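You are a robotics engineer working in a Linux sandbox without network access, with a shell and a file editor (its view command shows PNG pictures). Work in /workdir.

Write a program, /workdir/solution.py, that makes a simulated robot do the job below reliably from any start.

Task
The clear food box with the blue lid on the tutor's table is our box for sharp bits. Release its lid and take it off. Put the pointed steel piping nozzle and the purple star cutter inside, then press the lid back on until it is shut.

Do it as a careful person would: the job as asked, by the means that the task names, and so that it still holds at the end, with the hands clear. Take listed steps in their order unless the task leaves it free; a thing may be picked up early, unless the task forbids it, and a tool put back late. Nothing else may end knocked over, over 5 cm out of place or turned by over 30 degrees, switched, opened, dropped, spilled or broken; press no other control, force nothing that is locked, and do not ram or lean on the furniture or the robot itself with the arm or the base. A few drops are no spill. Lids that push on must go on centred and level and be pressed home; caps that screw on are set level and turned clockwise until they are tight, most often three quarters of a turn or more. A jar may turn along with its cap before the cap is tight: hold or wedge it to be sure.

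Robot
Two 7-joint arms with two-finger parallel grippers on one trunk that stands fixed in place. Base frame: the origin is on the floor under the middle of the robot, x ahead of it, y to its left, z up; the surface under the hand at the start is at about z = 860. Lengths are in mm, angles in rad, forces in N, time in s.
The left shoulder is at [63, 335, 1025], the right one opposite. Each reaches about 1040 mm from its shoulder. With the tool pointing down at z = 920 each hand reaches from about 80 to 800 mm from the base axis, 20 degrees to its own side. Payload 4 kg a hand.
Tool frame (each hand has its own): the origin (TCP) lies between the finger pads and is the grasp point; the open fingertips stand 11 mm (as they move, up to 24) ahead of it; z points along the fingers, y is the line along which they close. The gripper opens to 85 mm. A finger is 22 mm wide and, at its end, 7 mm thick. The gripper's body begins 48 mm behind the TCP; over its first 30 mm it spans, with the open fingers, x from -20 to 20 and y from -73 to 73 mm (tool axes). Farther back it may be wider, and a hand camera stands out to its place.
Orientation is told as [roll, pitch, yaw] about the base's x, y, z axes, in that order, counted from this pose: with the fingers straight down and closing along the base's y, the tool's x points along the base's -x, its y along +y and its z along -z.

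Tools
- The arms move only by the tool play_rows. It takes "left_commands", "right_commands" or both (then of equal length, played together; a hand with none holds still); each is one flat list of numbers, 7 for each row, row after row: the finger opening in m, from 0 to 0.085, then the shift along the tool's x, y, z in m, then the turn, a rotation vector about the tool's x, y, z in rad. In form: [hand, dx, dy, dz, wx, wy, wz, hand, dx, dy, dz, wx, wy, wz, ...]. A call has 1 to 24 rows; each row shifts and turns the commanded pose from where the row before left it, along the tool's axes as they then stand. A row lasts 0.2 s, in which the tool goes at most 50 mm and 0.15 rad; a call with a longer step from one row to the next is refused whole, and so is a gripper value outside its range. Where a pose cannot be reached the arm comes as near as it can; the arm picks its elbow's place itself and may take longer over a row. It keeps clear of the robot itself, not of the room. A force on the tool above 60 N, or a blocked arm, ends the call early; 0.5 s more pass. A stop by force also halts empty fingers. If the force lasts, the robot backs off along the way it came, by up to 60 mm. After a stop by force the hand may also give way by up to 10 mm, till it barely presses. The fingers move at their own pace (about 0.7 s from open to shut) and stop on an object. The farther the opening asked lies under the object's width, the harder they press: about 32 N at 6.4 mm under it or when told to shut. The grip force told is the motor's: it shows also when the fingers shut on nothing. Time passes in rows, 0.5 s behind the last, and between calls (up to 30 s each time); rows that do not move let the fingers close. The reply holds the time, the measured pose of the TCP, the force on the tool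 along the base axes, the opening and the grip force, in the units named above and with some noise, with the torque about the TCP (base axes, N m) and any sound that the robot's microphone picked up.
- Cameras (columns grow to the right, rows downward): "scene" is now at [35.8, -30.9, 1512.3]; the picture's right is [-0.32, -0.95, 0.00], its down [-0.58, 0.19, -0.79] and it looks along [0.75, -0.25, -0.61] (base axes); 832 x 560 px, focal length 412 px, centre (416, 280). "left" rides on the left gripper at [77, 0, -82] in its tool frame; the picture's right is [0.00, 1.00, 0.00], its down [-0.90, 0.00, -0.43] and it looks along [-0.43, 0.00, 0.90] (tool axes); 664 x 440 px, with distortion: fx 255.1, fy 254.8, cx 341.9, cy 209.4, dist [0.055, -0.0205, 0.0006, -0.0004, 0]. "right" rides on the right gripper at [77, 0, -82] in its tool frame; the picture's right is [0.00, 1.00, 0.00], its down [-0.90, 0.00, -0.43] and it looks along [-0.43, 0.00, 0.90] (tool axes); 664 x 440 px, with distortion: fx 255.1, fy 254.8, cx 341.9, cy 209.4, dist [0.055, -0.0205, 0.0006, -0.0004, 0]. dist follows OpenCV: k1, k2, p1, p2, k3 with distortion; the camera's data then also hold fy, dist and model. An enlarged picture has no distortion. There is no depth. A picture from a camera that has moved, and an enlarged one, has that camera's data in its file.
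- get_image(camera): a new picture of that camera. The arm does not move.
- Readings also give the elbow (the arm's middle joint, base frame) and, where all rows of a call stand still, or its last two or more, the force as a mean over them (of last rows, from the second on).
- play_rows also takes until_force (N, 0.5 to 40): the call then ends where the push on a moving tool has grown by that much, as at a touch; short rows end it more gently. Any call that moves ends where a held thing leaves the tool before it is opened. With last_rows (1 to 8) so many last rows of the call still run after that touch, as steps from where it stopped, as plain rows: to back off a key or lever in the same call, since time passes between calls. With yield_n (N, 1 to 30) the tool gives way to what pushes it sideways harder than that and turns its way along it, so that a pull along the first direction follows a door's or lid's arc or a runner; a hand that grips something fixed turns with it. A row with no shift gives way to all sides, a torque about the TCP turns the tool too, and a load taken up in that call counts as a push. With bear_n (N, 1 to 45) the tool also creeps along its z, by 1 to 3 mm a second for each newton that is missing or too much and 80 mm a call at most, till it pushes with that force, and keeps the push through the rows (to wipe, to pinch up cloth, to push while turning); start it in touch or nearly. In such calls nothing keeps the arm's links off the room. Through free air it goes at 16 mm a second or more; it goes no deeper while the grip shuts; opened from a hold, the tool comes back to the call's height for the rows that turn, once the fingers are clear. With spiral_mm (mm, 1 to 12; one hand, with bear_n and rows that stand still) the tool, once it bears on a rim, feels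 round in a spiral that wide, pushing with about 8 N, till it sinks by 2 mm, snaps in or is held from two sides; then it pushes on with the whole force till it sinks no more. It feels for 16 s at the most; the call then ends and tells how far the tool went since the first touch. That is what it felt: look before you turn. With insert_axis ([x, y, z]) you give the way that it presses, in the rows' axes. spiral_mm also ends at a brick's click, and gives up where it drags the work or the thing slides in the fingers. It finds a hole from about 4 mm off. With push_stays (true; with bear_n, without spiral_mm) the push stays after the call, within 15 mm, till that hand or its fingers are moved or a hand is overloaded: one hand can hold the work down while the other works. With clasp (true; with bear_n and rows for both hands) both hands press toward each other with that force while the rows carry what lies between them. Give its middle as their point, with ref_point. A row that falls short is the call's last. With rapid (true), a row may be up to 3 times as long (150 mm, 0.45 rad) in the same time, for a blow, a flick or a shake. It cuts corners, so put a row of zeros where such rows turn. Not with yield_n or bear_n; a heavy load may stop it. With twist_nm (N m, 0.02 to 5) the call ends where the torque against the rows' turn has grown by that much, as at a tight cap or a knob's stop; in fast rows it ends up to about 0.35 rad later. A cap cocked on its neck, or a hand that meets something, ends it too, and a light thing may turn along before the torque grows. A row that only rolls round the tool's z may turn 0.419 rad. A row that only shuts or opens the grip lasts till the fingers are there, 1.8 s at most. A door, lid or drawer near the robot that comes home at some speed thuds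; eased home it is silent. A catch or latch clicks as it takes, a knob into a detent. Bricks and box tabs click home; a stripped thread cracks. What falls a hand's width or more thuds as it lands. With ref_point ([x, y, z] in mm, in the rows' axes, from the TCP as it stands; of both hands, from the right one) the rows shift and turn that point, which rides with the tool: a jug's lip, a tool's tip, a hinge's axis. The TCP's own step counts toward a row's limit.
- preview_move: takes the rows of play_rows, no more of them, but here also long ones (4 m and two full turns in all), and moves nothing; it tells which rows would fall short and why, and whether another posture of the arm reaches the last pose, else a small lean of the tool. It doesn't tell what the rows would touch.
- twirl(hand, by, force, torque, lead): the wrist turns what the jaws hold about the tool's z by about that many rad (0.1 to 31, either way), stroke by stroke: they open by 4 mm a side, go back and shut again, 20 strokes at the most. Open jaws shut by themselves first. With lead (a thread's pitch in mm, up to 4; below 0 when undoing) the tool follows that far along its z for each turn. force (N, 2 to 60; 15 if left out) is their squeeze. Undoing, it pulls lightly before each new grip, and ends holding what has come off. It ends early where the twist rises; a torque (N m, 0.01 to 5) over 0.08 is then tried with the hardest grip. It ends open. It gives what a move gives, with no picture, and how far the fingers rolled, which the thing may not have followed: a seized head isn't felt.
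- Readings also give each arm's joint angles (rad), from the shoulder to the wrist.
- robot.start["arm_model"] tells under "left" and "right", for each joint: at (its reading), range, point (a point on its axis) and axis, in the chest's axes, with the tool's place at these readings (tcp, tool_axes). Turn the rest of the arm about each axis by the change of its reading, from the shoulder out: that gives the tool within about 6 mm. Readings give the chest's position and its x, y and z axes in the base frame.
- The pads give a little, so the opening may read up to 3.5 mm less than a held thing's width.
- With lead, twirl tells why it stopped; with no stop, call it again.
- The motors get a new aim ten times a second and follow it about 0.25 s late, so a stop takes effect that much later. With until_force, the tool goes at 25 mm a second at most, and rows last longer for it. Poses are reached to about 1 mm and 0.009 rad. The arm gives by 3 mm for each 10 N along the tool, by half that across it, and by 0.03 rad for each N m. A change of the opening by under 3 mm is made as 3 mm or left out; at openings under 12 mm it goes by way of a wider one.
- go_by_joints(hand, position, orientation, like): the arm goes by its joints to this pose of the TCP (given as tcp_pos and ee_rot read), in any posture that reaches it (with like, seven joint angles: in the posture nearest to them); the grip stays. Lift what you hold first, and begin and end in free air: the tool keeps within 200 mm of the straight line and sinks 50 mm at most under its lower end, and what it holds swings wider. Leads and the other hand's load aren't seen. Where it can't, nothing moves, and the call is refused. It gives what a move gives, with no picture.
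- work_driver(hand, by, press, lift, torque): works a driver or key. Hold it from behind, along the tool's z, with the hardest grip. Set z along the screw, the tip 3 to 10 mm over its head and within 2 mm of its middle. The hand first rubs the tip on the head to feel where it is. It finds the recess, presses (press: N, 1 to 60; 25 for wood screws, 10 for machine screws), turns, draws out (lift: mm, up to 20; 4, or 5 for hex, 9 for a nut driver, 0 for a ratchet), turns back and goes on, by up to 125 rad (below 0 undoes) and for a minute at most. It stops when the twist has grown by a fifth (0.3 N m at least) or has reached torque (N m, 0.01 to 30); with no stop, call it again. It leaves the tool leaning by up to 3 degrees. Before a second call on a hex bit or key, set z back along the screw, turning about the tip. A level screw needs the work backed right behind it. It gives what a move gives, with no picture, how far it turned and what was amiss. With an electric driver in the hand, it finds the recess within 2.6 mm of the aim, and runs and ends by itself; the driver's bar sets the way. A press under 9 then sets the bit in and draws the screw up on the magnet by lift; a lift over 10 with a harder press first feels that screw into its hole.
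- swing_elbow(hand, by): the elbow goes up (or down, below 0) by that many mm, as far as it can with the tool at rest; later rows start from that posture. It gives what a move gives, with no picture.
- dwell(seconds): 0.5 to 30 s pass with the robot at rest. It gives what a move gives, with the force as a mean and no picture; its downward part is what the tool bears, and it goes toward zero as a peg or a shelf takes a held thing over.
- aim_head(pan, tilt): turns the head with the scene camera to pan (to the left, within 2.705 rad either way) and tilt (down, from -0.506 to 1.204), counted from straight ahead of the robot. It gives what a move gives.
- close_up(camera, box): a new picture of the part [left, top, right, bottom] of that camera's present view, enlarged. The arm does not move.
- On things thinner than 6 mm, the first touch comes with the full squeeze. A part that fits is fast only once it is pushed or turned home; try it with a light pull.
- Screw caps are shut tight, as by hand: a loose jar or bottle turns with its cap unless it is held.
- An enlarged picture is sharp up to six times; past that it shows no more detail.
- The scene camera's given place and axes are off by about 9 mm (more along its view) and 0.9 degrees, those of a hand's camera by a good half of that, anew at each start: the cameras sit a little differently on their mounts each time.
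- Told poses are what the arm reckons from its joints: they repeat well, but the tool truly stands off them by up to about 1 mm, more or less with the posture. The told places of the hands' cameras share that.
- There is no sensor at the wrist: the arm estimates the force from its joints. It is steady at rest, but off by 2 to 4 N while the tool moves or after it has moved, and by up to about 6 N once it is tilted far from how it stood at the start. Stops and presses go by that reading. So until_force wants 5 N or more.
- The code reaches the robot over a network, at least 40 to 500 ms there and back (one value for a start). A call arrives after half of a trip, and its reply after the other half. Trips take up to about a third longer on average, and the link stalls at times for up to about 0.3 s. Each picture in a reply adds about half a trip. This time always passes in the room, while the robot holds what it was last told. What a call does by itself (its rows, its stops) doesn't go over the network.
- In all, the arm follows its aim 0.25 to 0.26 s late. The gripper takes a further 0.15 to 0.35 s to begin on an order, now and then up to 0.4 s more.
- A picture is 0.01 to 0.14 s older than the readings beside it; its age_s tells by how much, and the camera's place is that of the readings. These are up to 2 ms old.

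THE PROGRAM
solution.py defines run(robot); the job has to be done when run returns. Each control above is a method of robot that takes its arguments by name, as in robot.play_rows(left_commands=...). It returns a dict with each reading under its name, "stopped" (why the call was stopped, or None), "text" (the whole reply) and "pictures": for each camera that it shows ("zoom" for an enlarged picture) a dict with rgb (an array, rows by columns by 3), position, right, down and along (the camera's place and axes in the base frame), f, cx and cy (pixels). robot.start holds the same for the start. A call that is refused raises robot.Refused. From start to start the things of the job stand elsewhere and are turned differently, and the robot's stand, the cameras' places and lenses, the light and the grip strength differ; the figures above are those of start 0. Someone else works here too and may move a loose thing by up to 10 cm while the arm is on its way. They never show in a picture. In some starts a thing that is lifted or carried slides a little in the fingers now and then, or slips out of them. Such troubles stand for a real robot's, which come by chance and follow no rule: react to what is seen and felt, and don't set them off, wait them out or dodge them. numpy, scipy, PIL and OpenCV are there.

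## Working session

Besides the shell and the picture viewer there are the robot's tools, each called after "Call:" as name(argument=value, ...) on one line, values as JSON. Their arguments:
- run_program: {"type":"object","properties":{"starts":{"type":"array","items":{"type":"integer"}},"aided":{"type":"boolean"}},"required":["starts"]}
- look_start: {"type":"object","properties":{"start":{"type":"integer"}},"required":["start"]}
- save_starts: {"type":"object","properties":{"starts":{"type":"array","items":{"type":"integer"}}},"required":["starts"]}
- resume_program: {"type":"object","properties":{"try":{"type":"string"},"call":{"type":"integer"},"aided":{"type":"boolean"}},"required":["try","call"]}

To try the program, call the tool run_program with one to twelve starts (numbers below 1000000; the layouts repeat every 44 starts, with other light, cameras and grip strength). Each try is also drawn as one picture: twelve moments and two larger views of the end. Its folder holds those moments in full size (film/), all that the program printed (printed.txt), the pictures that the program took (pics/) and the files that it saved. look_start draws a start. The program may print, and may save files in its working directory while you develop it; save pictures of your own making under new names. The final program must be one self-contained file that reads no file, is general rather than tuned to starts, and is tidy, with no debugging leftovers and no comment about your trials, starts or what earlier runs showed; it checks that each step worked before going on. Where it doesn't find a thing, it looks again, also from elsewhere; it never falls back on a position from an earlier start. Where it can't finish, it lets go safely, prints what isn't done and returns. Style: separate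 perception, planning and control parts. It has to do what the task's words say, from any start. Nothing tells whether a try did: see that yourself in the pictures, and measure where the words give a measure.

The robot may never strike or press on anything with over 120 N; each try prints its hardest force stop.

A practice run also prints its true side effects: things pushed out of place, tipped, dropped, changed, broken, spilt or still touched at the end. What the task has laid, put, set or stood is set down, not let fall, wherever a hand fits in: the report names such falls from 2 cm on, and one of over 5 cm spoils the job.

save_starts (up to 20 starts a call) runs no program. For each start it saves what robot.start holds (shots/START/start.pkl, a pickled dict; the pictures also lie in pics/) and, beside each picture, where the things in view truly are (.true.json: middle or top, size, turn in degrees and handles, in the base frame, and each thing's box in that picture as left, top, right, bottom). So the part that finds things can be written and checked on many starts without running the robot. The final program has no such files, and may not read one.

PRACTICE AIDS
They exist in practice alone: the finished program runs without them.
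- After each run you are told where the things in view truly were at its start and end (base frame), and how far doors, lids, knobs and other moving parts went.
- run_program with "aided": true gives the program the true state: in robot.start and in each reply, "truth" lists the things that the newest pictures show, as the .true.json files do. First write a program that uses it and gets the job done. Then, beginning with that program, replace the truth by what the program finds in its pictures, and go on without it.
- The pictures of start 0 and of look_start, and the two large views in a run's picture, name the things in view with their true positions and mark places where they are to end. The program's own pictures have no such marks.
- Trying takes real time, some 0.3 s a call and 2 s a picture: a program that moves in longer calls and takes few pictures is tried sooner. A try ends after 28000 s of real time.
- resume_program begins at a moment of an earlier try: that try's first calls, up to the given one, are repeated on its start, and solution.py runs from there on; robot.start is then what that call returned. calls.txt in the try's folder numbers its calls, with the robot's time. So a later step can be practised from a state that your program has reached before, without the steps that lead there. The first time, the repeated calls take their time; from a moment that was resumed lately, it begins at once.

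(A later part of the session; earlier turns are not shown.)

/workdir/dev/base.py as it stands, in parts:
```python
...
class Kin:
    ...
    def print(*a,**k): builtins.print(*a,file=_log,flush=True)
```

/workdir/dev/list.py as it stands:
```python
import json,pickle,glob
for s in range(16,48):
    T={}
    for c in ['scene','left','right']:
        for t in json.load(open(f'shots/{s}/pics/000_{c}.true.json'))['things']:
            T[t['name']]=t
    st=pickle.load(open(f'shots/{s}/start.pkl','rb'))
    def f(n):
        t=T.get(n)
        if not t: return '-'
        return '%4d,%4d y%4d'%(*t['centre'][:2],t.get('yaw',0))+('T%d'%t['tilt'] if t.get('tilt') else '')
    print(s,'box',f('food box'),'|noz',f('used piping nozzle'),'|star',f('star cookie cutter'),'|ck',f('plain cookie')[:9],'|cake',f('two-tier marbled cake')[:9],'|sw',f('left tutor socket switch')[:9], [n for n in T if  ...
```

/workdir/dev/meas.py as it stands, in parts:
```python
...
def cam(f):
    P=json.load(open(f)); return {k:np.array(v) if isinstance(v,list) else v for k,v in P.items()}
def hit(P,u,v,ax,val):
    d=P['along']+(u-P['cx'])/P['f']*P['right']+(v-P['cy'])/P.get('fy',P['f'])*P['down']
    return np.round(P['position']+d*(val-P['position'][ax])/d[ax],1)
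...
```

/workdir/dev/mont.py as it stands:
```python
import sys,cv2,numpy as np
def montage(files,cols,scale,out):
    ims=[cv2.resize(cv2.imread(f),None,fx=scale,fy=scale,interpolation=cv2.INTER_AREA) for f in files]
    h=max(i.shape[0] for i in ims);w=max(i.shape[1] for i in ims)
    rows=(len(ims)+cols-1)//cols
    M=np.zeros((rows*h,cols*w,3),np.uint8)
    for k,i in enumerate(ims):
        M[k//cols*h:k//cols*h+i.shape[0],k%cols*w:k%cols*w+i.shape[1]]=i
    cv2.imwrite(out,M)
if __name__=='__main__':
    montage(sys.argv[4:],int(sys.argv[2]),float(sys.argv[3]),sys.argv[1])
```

View /tmp/m1.png

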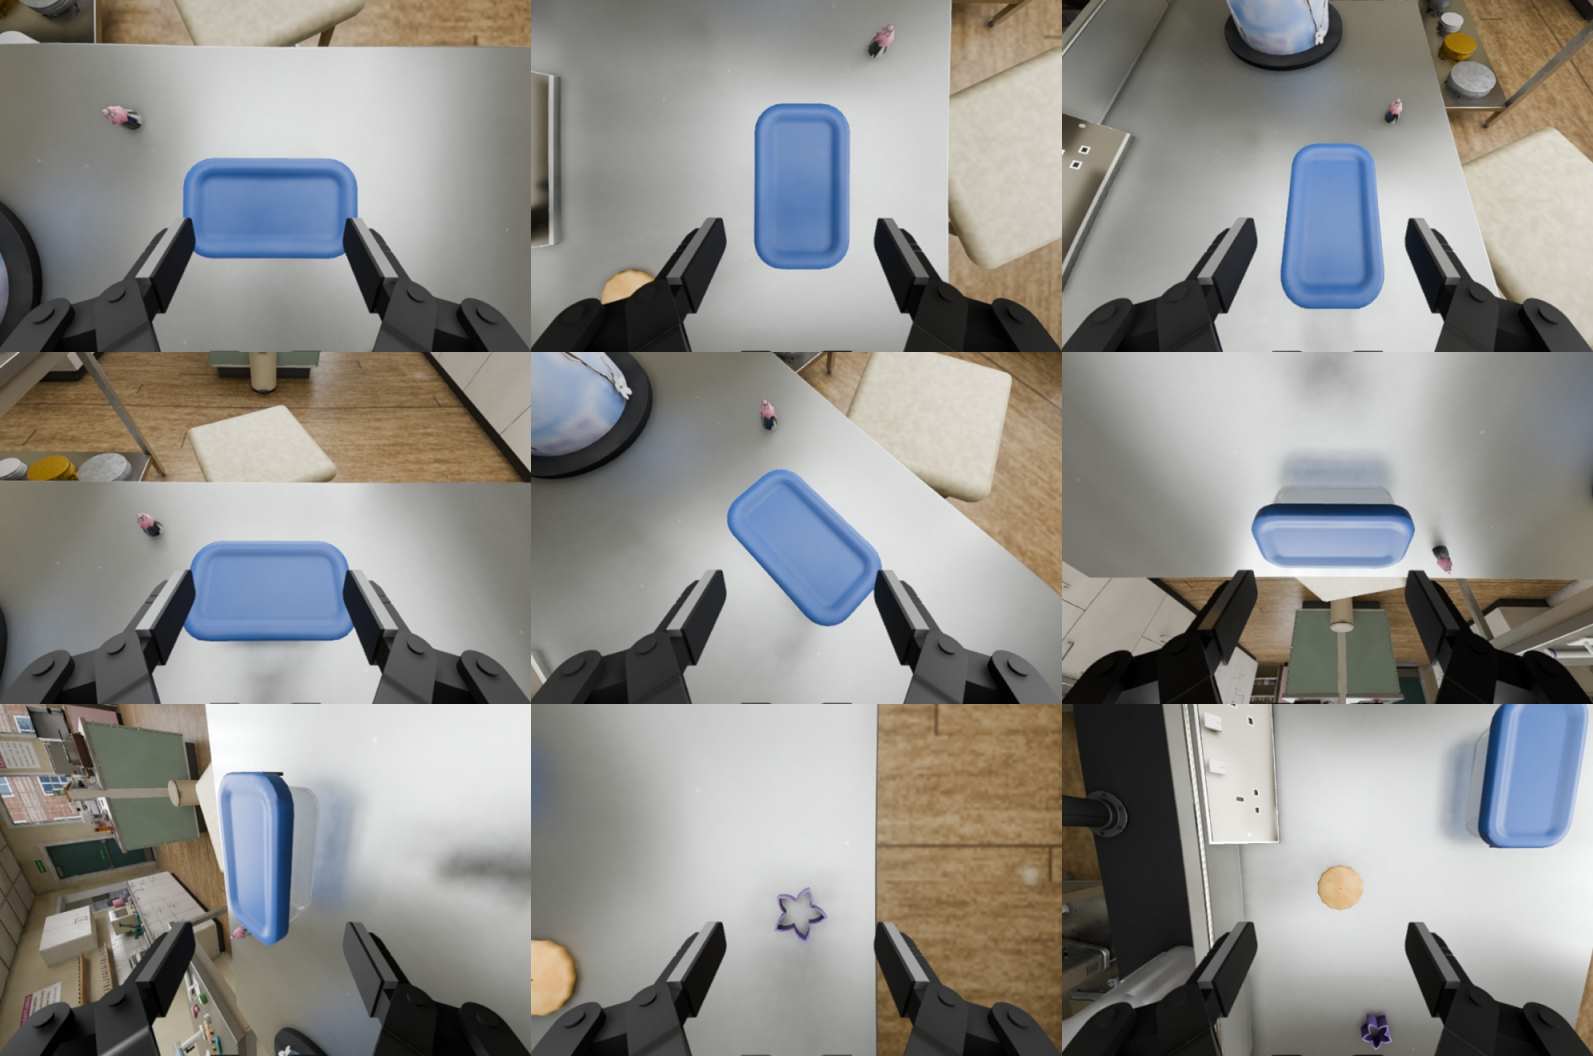

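View /tmp/m2.png

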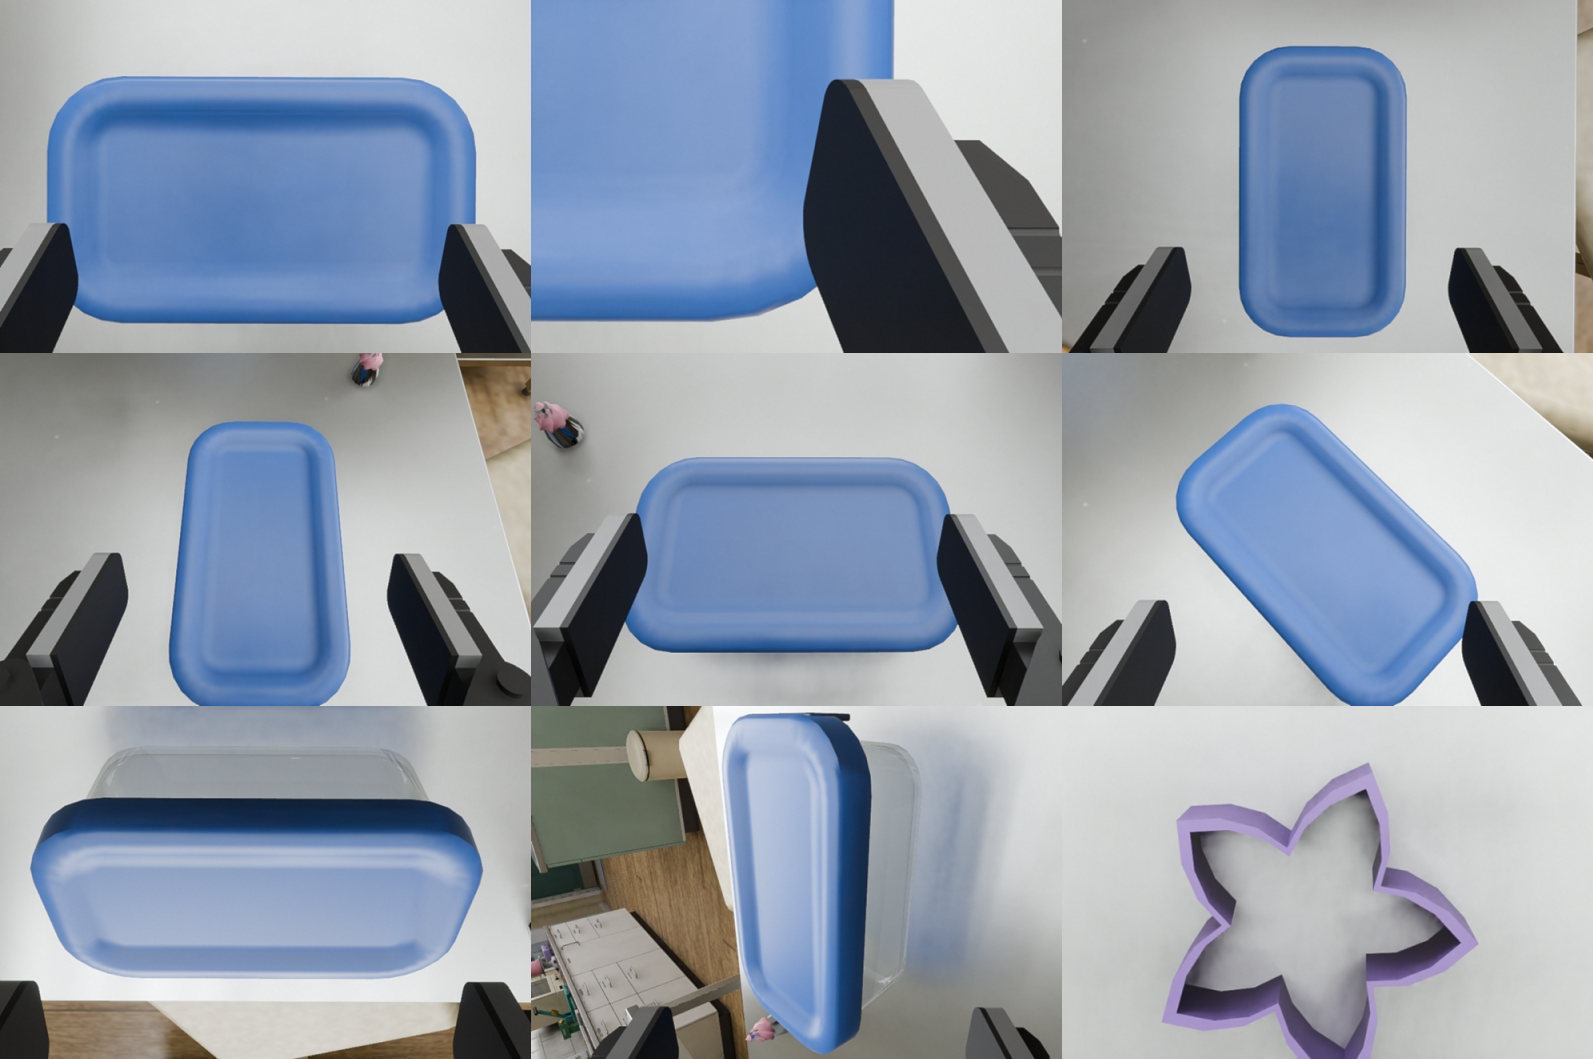

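```bash
cd /workdir; P=runs/017_start6/pics; python dev/mont.py /tmp/m1.png 2 1.2 $P/049_zoom.png $P/053_right.png $P/054_zoom.png $P/058_zoom.png; ls runs/015_start6/pics | grep png; cat runs/015_start6/log.txt | cut -c1-200 | head -50
```

```text
036_scene.png
043_scene.png
044_zoom.png
046_right.png
047_zoom.png
050_right.png
051_zoom.png
054_right.png
055_zoom.png
065_right.png
066_zoom.png
070_right.png
071_zoom.png
073_right.png
082_right.png
083_zoom.png
087_right.png
091_right.png
096_right.png
101_right.png
103_right.png
104_zoom.png
left t 37.5 p [570.3, 28.8, 954.6] r [0.97, -0.002, -1.572] F [-1.7, 0.3, -1.5] M [0.02, -0.34, 0.12] gap 20.5 34.3  
right t 38.8 p [629.7, -32.6, 882.2] r [0.009, 1.122, -1.564] F [2.9, -0.5, -1.4] M [0.3, 0.14, 0.2] gap 85.3 0.1  
right t 39.9 p [630.0, -104.6, 917.5] r [0.009, 1.122, -1.564] F [3.0, 1.6, -1.7] M [0.26, 0.16, 0.12] gap 85.3 0.0  
right t 41.4 p [630.4, -205.2, 1017.3] r [0.005, 1.121, -1.567] F [4.1, -0.6, -0.9] M [0.3, 0.32, 0.3] gap 85.3 0.0  
left t 44.4 p [459.6, 172.0, 955.0] r [0.97, -0.002, -1.571] F [-1.5, 0.3, 0.7] M [-0.04, -0.18, 0.1] gap 20.5 34.6  ['left hand out of reach, approached as far as the arm can: row 10 (row 10: joint 4
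right t 47.9 p [631.5, 20.0, 1010.6] r [-0.003, 0.003, -1.571] F [1.0, -0.6, 0.1] M [0.01, 0.16, 0.0] gap 85.3 0.1  
right t 50.0 p [630.8, -29.1, 990.2] r [0.0, 0.298, -1.569] F [1.2, 0.6, 0.7] M [-0.14, 0.23, -0.12] gap 85.3 0.1  
right t 56.1 p [631.0, 28.7, 1010.3] r [-0.004, 0.002, -3.14] F [0.6, -0.6, 1.1] M [0.03, 0.08, -0.18] gap 85.3 0.2  
[0.557, 1.161, -0.579, 0.017, 0.572, 1.962, -0.567]
right t 59.1 p [630.8, 28.6, 1009.9] r [-0.004, 0.0, -3.14] F [0.7, 0.1, 0.4] M [-0.05, 0.08, -0.16] gap 0.0 28.0  
right t 60.5 p [630.9, 29.1, 906.6] r [-0.002, 0.002, -3.14] F [-0.1, -0.1, 1.5] M [-0.08, 0.02, -0.07] gap 0.0 28.1  
right t 63.9 p [630.8, 28.5, 888.0] r [-0.002, 0.0, -3.14] F [0.2, -0.2, 1.7] M [-0.12, 0.15, 0.06] gap 0.0 24.6 STOP stopped in row 13 (right hand): the force on the tool changed by as mu 
right t 65.6 p [630.0, 30.0, 914.7] r [0.0, -0.005, -3.14] F [1.1, -0.7, 0.2] M [0.06, 0.19, -0.07] gap 0.0 28.5  
right t 67.2 p [630.3, 29.4, 1008.7] r [-0.004, 0.0, 3.135] F [1.4, -0.1, 1.3] M [0.02, 0.14, -0.14] gap 69.8 0.1  
right t 71.6 p [472.2, -371.5, 1010.6] r [0.0, -0.003, -1.573] F [0.5, 0.3, 1.1] M [-0.04, 0.11, -0.11] gap 69.8 0.0  
right t 73.4 p [472.1, -372.7, 941.2] r [0.0, -0.003, -1.573] F [1.0, 0.1, 0.5] M [-0.15, 0.21, -0.22] gap 69.8 0.1  
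right t 75.6 p [472.0, -371.9, 887.6] r [-0.002, -0.003, -1.571] F [1.2, -1.0, 1.2] M [0.07, 0.2, -0.13] gap 69.8 0.1  
right t 77.6 p [472.3, -372.2, 887.1] r [-0.003, -0.002, -1.571] F [1.5, -1.0, 0.9] M [0.09, 0.22, -0.16] gap 51.8 34.8  
right t 79.5 p [471.6, -372.3, 921.4] r [-0.003, -0.002, -1.573] F [1.0, -1.0, 0.9] M [0.09, 0.2, -0.23] gap 51.8 34.6  
   TRUTH [('star cookie cutter', [472.0, -373.0, 904.0], -94.0, 0, [894.0, 914.0])]
right t 81.1 p [471.4, -372.2, 887.0] r [-0.003, -0.002, -1.571] F [1.3, -0.9, 0.8] M [0.13, 0.12, -0.01] gap 51.8 34.9  
right t 82.8 p [471.3, -372.4, 887.0] r [-0.003, -0.002, -1.571] F [1.1, -1.0, 0.7] M [0.14, 0.11, -0.01] gap 70.9 0.1  
right t 84.2 p [472.2, -371.8, 1011.0] r [-0.002, -0.002, -1.571] F [-0.2, -0.2, 1.2] M [0.02, -0.06, -0.14] gap 70.9 0.0  
right t 86.8 p [600.2, 1.1, 1009.4] r [-0.007, -0.005, -1.573] F [1.3, -0.2, 0.7] M [-0.06, 0.08, -0.06] gap 70.9 0.0  
right t 89.1 p [728.4, 204.6, 1009.5] r [-0.001, 0.661, -2.442] F [1.9, -1.5, -0.4] M [0.32, 0.2, 0.18] gap 49.7 0.0  
right t 90.7 p [713.6, 192.1, 982.9] r [0.0, 0.663, -2.44] F [1.0, -1.4, -1.9] M [0.45, 0.14, 0.16] gap 49.7 0.0  
right t 93.0 p [725.3, 202.0, 919.6] r [0.0, 0.665, -2.445] F [0.9, -1.9, -1.6] M [0.43, 0.07, 0.24] gap 39.6 0.0  
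right t 94.5 p [725.4, 201.8, 920.1] r [0.0, 0.665, -2.445] F [1.0, -1.7, -1.3] M [0.41, 0.07, 0.22] gap 10.1 35.3  
   TRUTH [('used piping nozzle', [728.0, 204.0, 881.0], -17.0, 1, [860.0, 902.0])]
right t 96.3 p [725.4, 201.8, 920.0] r [0.0, 0.665, -2.445] F [1.0, -1.6, -1.7] M [0.41, 0.07, 0.22] gap 40.3 0.2  
right t 97.2 p [725.4, 202.3, 911.2] r [0.0, 0.665, -2.445] F [1.8, -1.7, -1.6] M [0.35, 0.19, 0.31] gap 40.3 0.1  
right t 98.7 p [725.3, 202.2, 911.4] r [0.0, 0.665, -2.445] F [1.8, -1.7, -1.3] M [0.37, 0.2, 0.34] gap 13.0 35.3  
   TRUTH [('used piping nozzle', [728.0, 204.0, 881.0], -16.0, 0, [860.0, 902.0])]
right t 100.4 p [725.3, 202.2, 911.4] r [0.0, 0.665, -2.445] F [1.8, -1.7, -1.5] M [0.35, 0.2, 0.32] gap 40.0 0.0  
right t 101.3 p [725.4, 201.6, 903.2] r [0.0, 0.667, -2.445] F [2.4, -1.8, -0.3] M [0.29, 0.36, 0.32] gap 40.0 0.1  
right t 102.8 p [725.0, 201.9, 903.3] r [0.0, 0.665, -2.445] F [2.4, -1.6, -0.5] M [0.28, 0.35, 0.3] gap 15.8 35.1  
   TRUTH [('used piping nozzle', [728.0, 204.0, 881.0], -16.0, 0, [860.0, 902.0])]
right t 104.4 p [725.0, 201.9, 903.2] r [0.0, 0.665, -2.445] F [2.4, -1.5, -0.5] M [0.28, 0.35, 0.3] gap 40.7 0.0  
right t 105.3 p [725.1, 202.0, 895.6] r [0.0, 0.665, -2.445] F [2.3, -1.1, -0.9] M [0.25, 0.31, 0.25] gap 40.7 0.0  
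right t 106.7 p [725.1, 201.9, 895.6] r [0.0, 0.665, -2.445] F [2.3, -1.0, -1.2] M [0.26, 0.29, 0.25] gap 18.4 35.3  
   TRUTH [('used piping nozzle', [728.0, 204.0, 881.0], -16.0, 0, [860.0, 902.0])]
right t 108.5 p [725.1, 201.9, 895.6] r [0.0, 0.665, -2.445] F [2.3, -1.1, -1.1] M [0.26, 0.29, 0.26] gap 40.3 0.0  
```

View /tmp/m1.png

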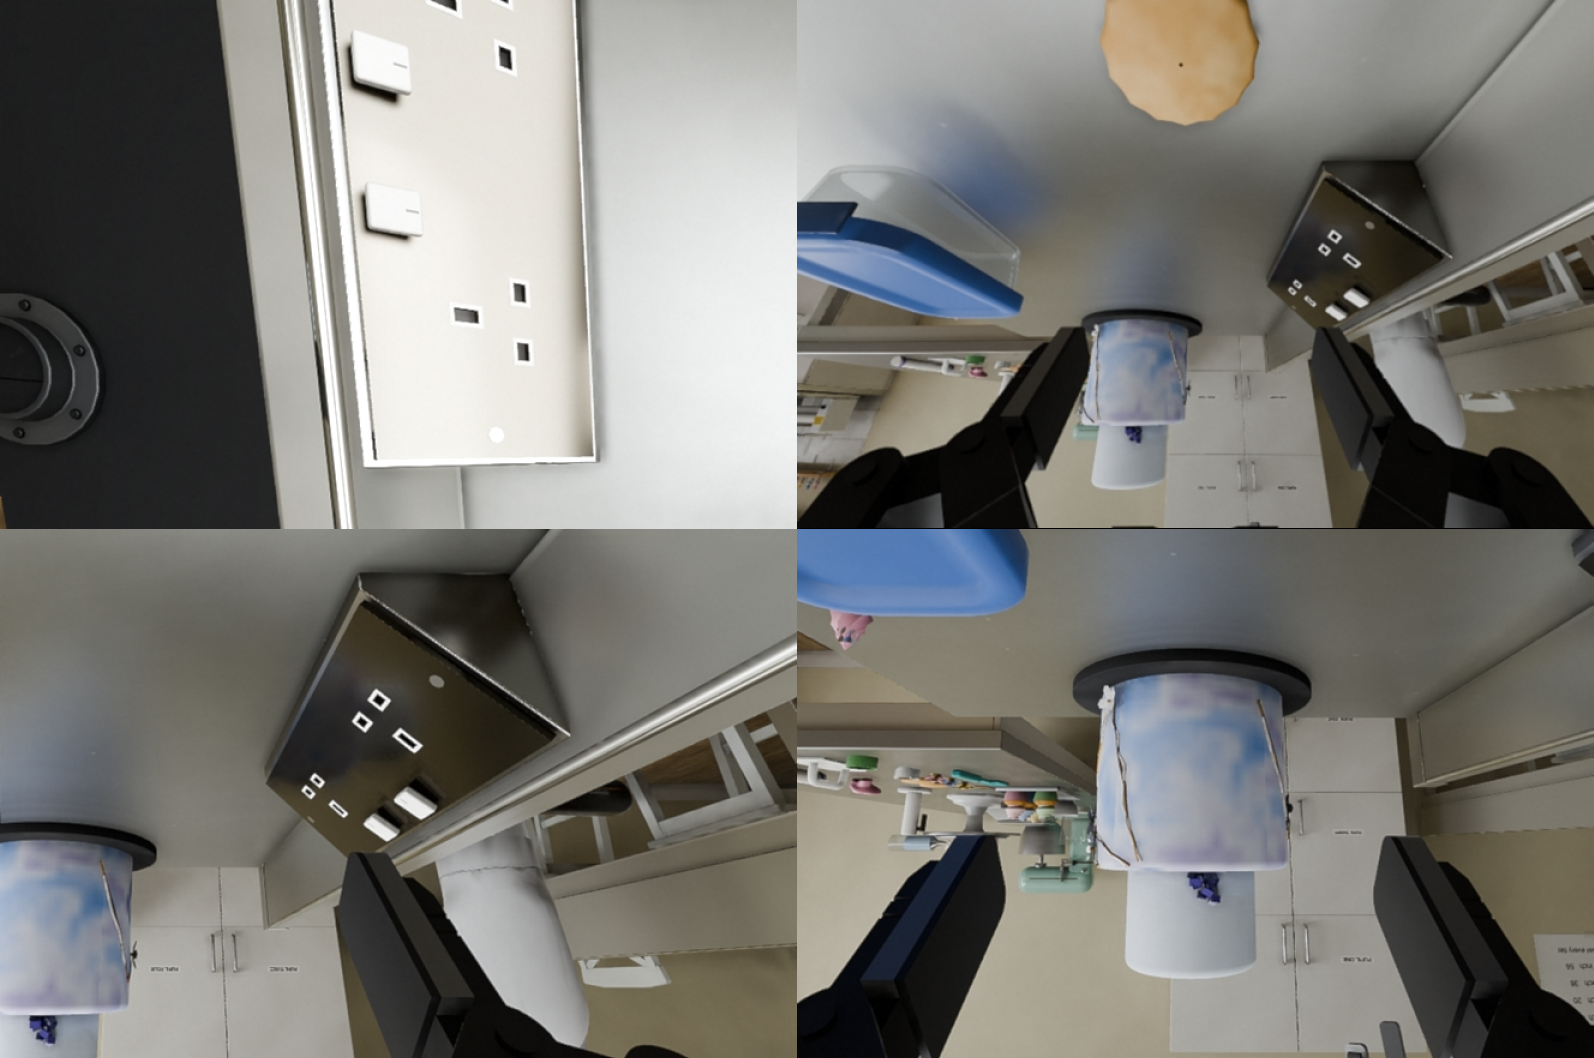

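```bash
cd /workdir; cat > /tmp/t.py <<'E'
import sys; sys.path.insert(0,'dev')
from meas import *
d='runs/017_start6/pics/'
A=cam(d+'049_zoom.json');B=cam(d+'054_zoom.json');C=cam(d+'058_zoom.json');D=cam(d+'053_right.json')
def ray(P,u,v):
    r=P['along']+(u-P['cx'])/P['f']*P['right']+(v-P['cy'])/P.get('fy',P['f'])*P['down'];return P['position'],r/np.linalg.norm(r)
def tri(*rs):
    M=sum(np.eye(3)-np.outer(d,d) for o,d in rs);b=sum((np.eye(3)-np.outer(d,d))@o for o,d in rs)
    X=np.linalg.solve(M,b);return X.round(1),[round(float(np.linalg.norm(np.cross(X-o,d))),1) for o,d in rs]
s=1.2
print('front top',tri(ray(A,598/s,460/s),ray(B,361/s,(590-529)/s)))
print('back top',tri(ray(A,363/s,465/s),ray(B,569/s,(735-529)/s)))
print('back bottom',tri(ray(A,463/s,468/s),ray(B,511/s,(576-529)/s)),hit(B,511/s,(576-529)/s,2,860),hit(B,360/s,(574-529)/s,2,860))
print('far end',hit(B,266/s,(778-529)/s,2,868))
# rail: intersect planes
def plane(P,p,q):
    o,a=ray(P,*p);_,b=ray(P,*q);n=np.cross(a,b);return n/np.linalg.norm(n),o
def line(p1,p2,y):
    (n1,o1),(n2,o2)=p1,p2
    return np.linalg.solve(np.array([n1,n2,[0,1,0]]),[n1@o1,n2@o2,y]).round(1)
print('rail',line(plane(A,(290/s,0),(345/s,528/s)),plane(B,(797/s,(632-529)/s),(400/s,(862-529)/s)),-50))
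print('rail back',line(plane(A,(215/s,0),(281/s,528/s)),plane(B,(797/s,(662-529)/s),(480/s,(830-529)/s)),-50))
# cake
for n,(u,v) in dict(b0=(1073,690),b1=(1312,690),l0=(1113,690),l1=(1280,690),l2=(1098,850),l3=(1289,850),u0=(1127,880),u1=(1254,880),u2=(1126,950),u3=(1256,950)).items():
    print(n,hit(C,(u-797)/s,(v-529)/s,1,435))
for n,(u,v,y) in dict(bf=(1195,648,315),bt=(1195,660,315),lt=(1195,870,345),ut=(1195,977,370)).items():
    print(n,hit(C,(u-797)/s,(v-529)/s,1,y))
E
python /tmp/t.py; python dev/list.py | head -5; cat shots/6/pics/000_scene.true.json | python -m json.tool | tr -d '\n ' | head -c 3000
```

```text
front top (array([322. , -58.3, 884. ]), [2.5, 2.5])
back top (array([261. , -56.6, 944.6]), [3.4, 3.4])
back bottom (array([263.9, -60.9, 879.3]), [3.3, 3.3]) [249.3 -39.9 860. ] [315.1 -40.8 860. ]
far end [314.9 190.2 868. ]
rail [249.3 -50.  944.5]
rail back [222.8 -50.  938.3]
b0 [653.1 435.  869.5]
b1 [403.5 435.  869.5]
l0 [611.3 435.  869.5]
l1 [436.9 435.  869.5]
l2 [ 618.9  435.  1030.9]
l3 [ 434.3  435.  1030.8]
u0 [ 589.8  435.  1058.4]
u1 [ 468.8  435.  1058.4]
u2 [ 588.5  435.  1120. ]
u3 [ 468.5  435.  1119.9]
bf [524.1 315.  869.4]
bt [524.1 315.  879.8]
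lt [ 523.9  345.  1044.8]
ut [ 524.   370.  1127.7]
16 box  785, -20 y  90 |noz  559, 144 y  26 |star  689,-104 y-150 |ck  565,-170 |cake  525, 435 |sw  272,  33 [] [162.0, 90.0, 61.0] [860.0, 921.0]
17 box  783,  30 y  90 |noz  680,  71 y  89 |star  633,-337 y -26 |ck  563,-120 |cake  525, 485 |sw  272,  83 [] [162.0, 90.0, 61.0] [860.0, 921.0]
18 box  691, -70 y  90 |noz  643, 198 y-157 |star  746,-251 y  58 |ck  471,-220 |cake  525, 385 |sw  272, -17 [] [162.0, 90.0, 61.0] [860.0, 921.0]
19 box  680,-155 y  90 |noz  607,-187 y 174 |star  541,-115 y -29 |ck  460,-305 |cake - |sw  322,  83 [] [162.0, 90.0, 61.0] [860.0, 921.0]
20 box  628, -20 y  90 |noz  472,  -6 y 147 |star  706,-223 y-163 |ck  408,-170 |cake  575, 435 |sw  322,  33 [] [162.0, 90.0, 61.0] [860.0, 921.0]
{"time_s":0.0,"things":[{"name":"foodbox","centre":[630.0,28.0,890.0],"size":[162.0,90.0,61.0],"yaw":90.0,"tilt":0,"foot_top_z":[860.0,921.0],"box":[281,331,355,357]},{"name":"usedpipingnozzle","centre":[728.0,204.0,881.0],"size":[24.0,24.0,42.0],"yaw":-17.0,"tilt":0,"foot_top_z":[860.0,902.0]},{"name":"starcookiecutter","centre":[472.0,-373.0,870.0],"size":[50.0,52.0,20.0],"yaw":-94.0,"tilt":0,"foot_top_z":[860.0,880.0],"box":[517,342,545,368]},{"name":"righttutorsocketswitch","centre":[272.0,77.0,931.0],"handles":[[278.0,77.0,929.0]],"moves":"turns","axis":[0.0,1.0,0.0],"pivot":[271.0,77.0,930.0],"now":-7.0,"shut_open":[-7.0,7.0],"box":[286,509,299,521]},{"name":"lefttutorsocketswitch","centre":[272.0,33.0,931.0],"handles":[[278.0,33.0,929.0]],"moves":"turns","axis":[0.0,1.0,0.0],"pivot":[271.0,33.0,930.0],"now":-7.0,"shut_open":[-7.0,7.0],"box":[321,500,332,511]},{"name":"lid","centre":[630.0,28.0,919.0],"size":[170.0,98.0,17.0],"yaw":90.0,"tilt":0,"foot_top_z":[911.0,928.0],"box":[270,296,360,347]},{"name":"two-tiermarbledcake","centre":[525.0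,435.0,991.0],"size":[244.0,244.0,262.0],"yaw":90.0,"tilt":0,"foot_top_z":[860.0,1122.0],"box":[0,297,162,508]},{"name":"plaincookie","centre":[410.0,-122.0,864.0],"size":[70.0,70.0,8.0],"yaw":90.0,"tilt":0,"foot_top_z":[860.0,868.0],"box":[395,395,437,435]}]}
```

```bash
cd /workdir; P=runs/015_start6/pics; python dev/mont.py /tmp/m1.png 3 0.8 $P/044_zoom.png $P/046_right.png $P/047_zoom.png $P/050_right.png $P/051_zoom.png $P/055_zoom.png $P/083_zoom.png $P/082_right.png $P/104_zoom.png
```

```text
(no output)
```

View /tmp/m1.png

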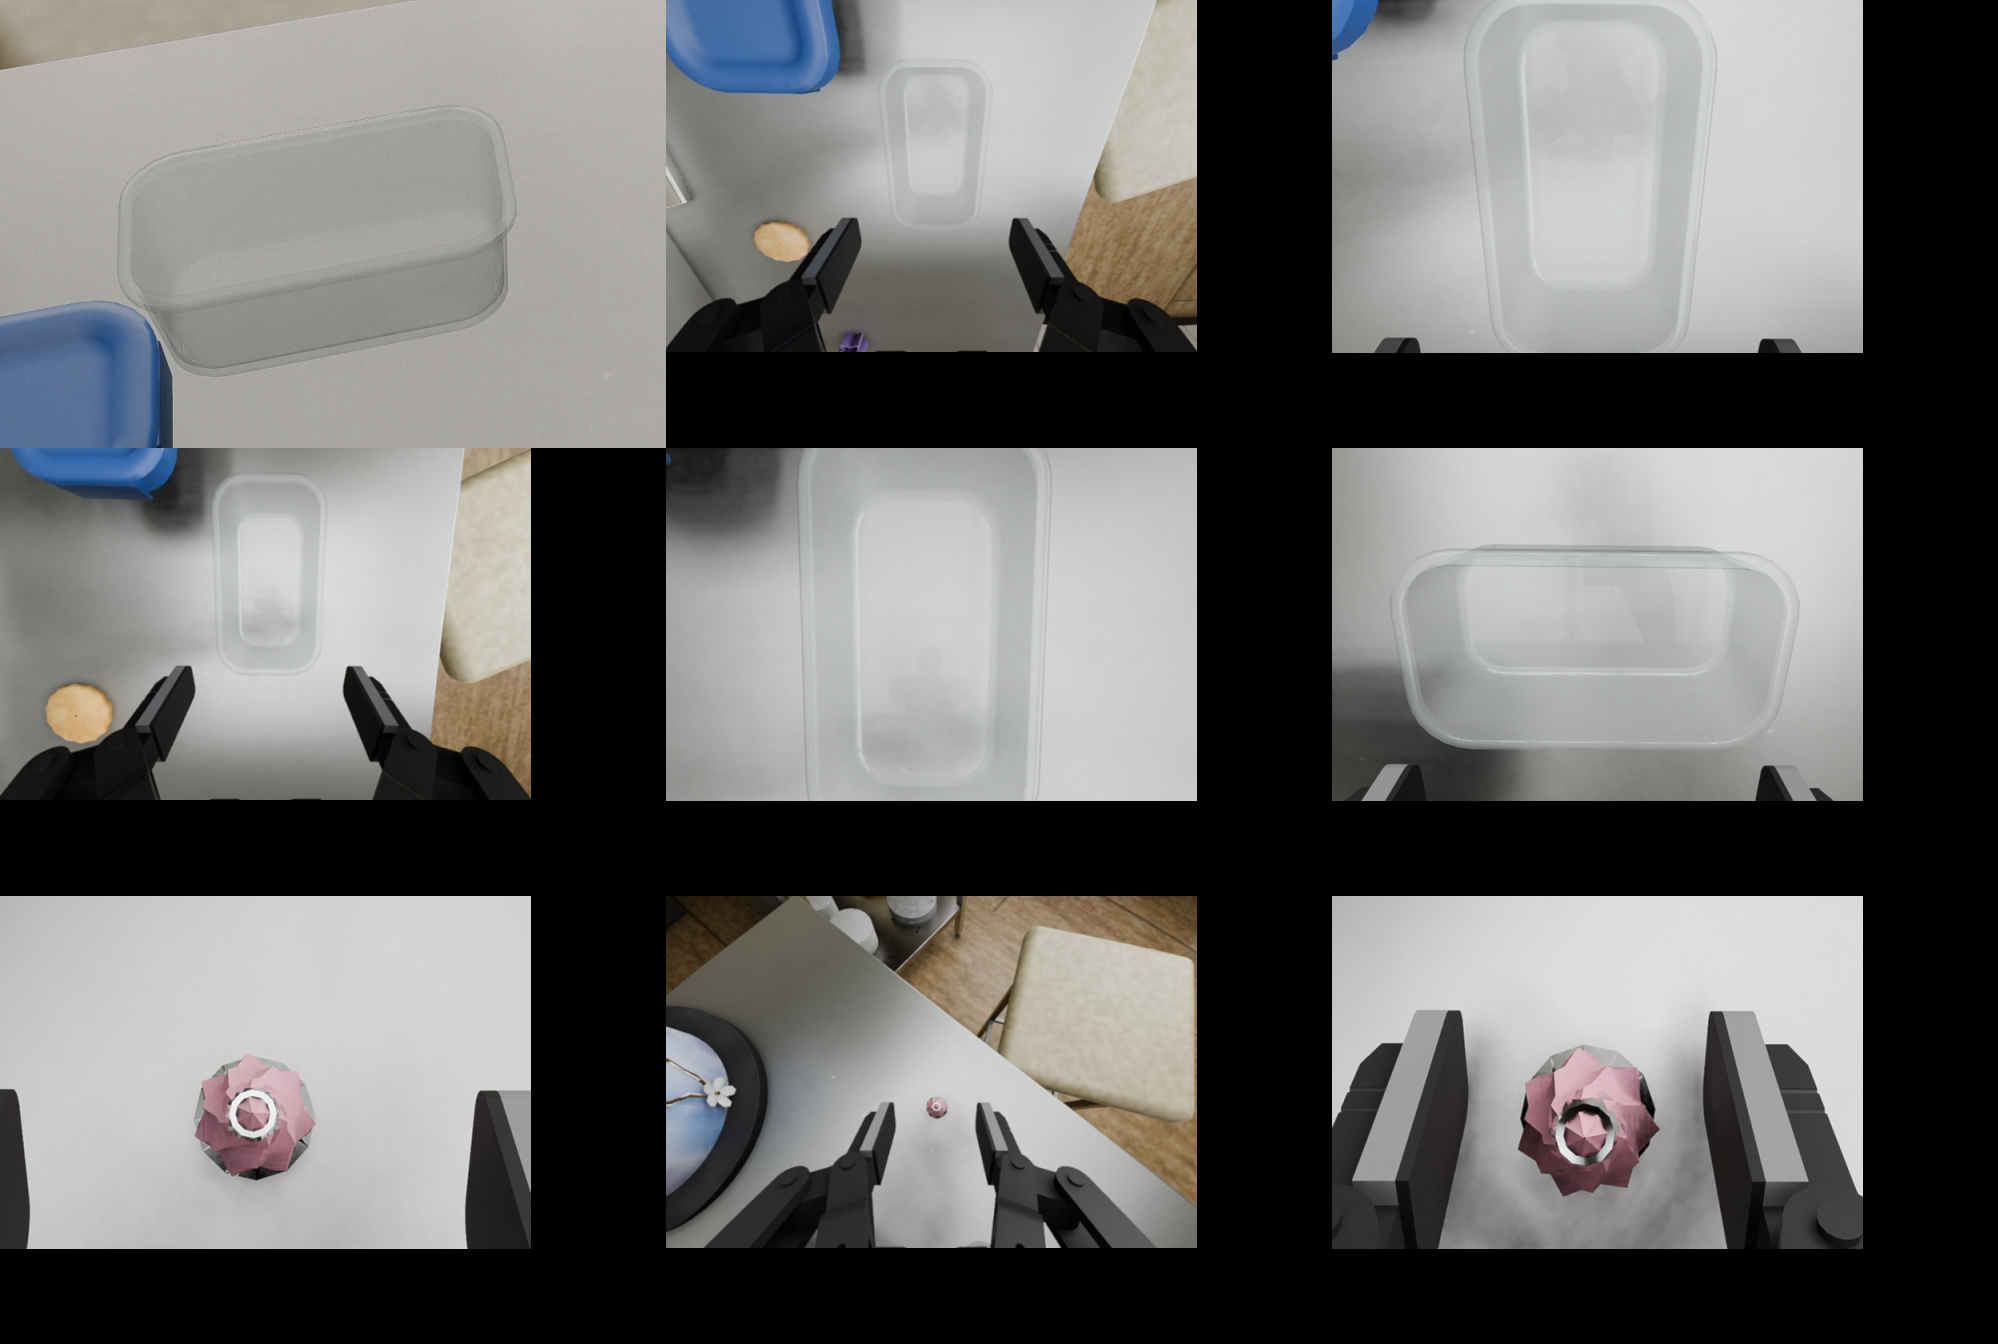

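```bash
cd /workdir; cat > /tmp/t.py <<'E'
import sys; sys.path.insert(0,'dev')
from meas import *
import cv2
d='runs/017_start6/pics/'
def ortho(name,z,c,hx,hy,s):
    P=cam(d+name+'.json');im=cv2.imread(d+name+'.png')
    X,Y=np.meshgrid(np.arange(-hy,hy,1/s),np.arange(-hx,hx,1/s))
    W=np.stack([c[0]-Y,c[1]-X,np.full_like(X,z)],-1)-P['position']
    u=P['cx']+P['f']*(W@P['right'])/(W@P['along']);v=P['cy']+P['f']*(W@P['down'])/(W@P['along'])
    o=cv2.remap(im,u.astype('f4'),v.astype('f4'),cv2.INTER_CUBIC)
    return o
o=ortho('008_zoom',922,(630,28),56,92,8)
for k in range(-90,91,10): cv2.line(o,((92+k)*8,0),((92+k)*8,15),(0,0,255))
cv2.imwrite('/tmp/a.png',o)
o=ortho('044_zoom',880,(472,-373),32,32,14)
cv2.imwrite('/tmp/b.png',o)
E
python /tmp/t.py; python dev/mont.py /tmp/m1.png 1 1 /tmp/a.png /tmp/b.png
```

```text
(no output)
```

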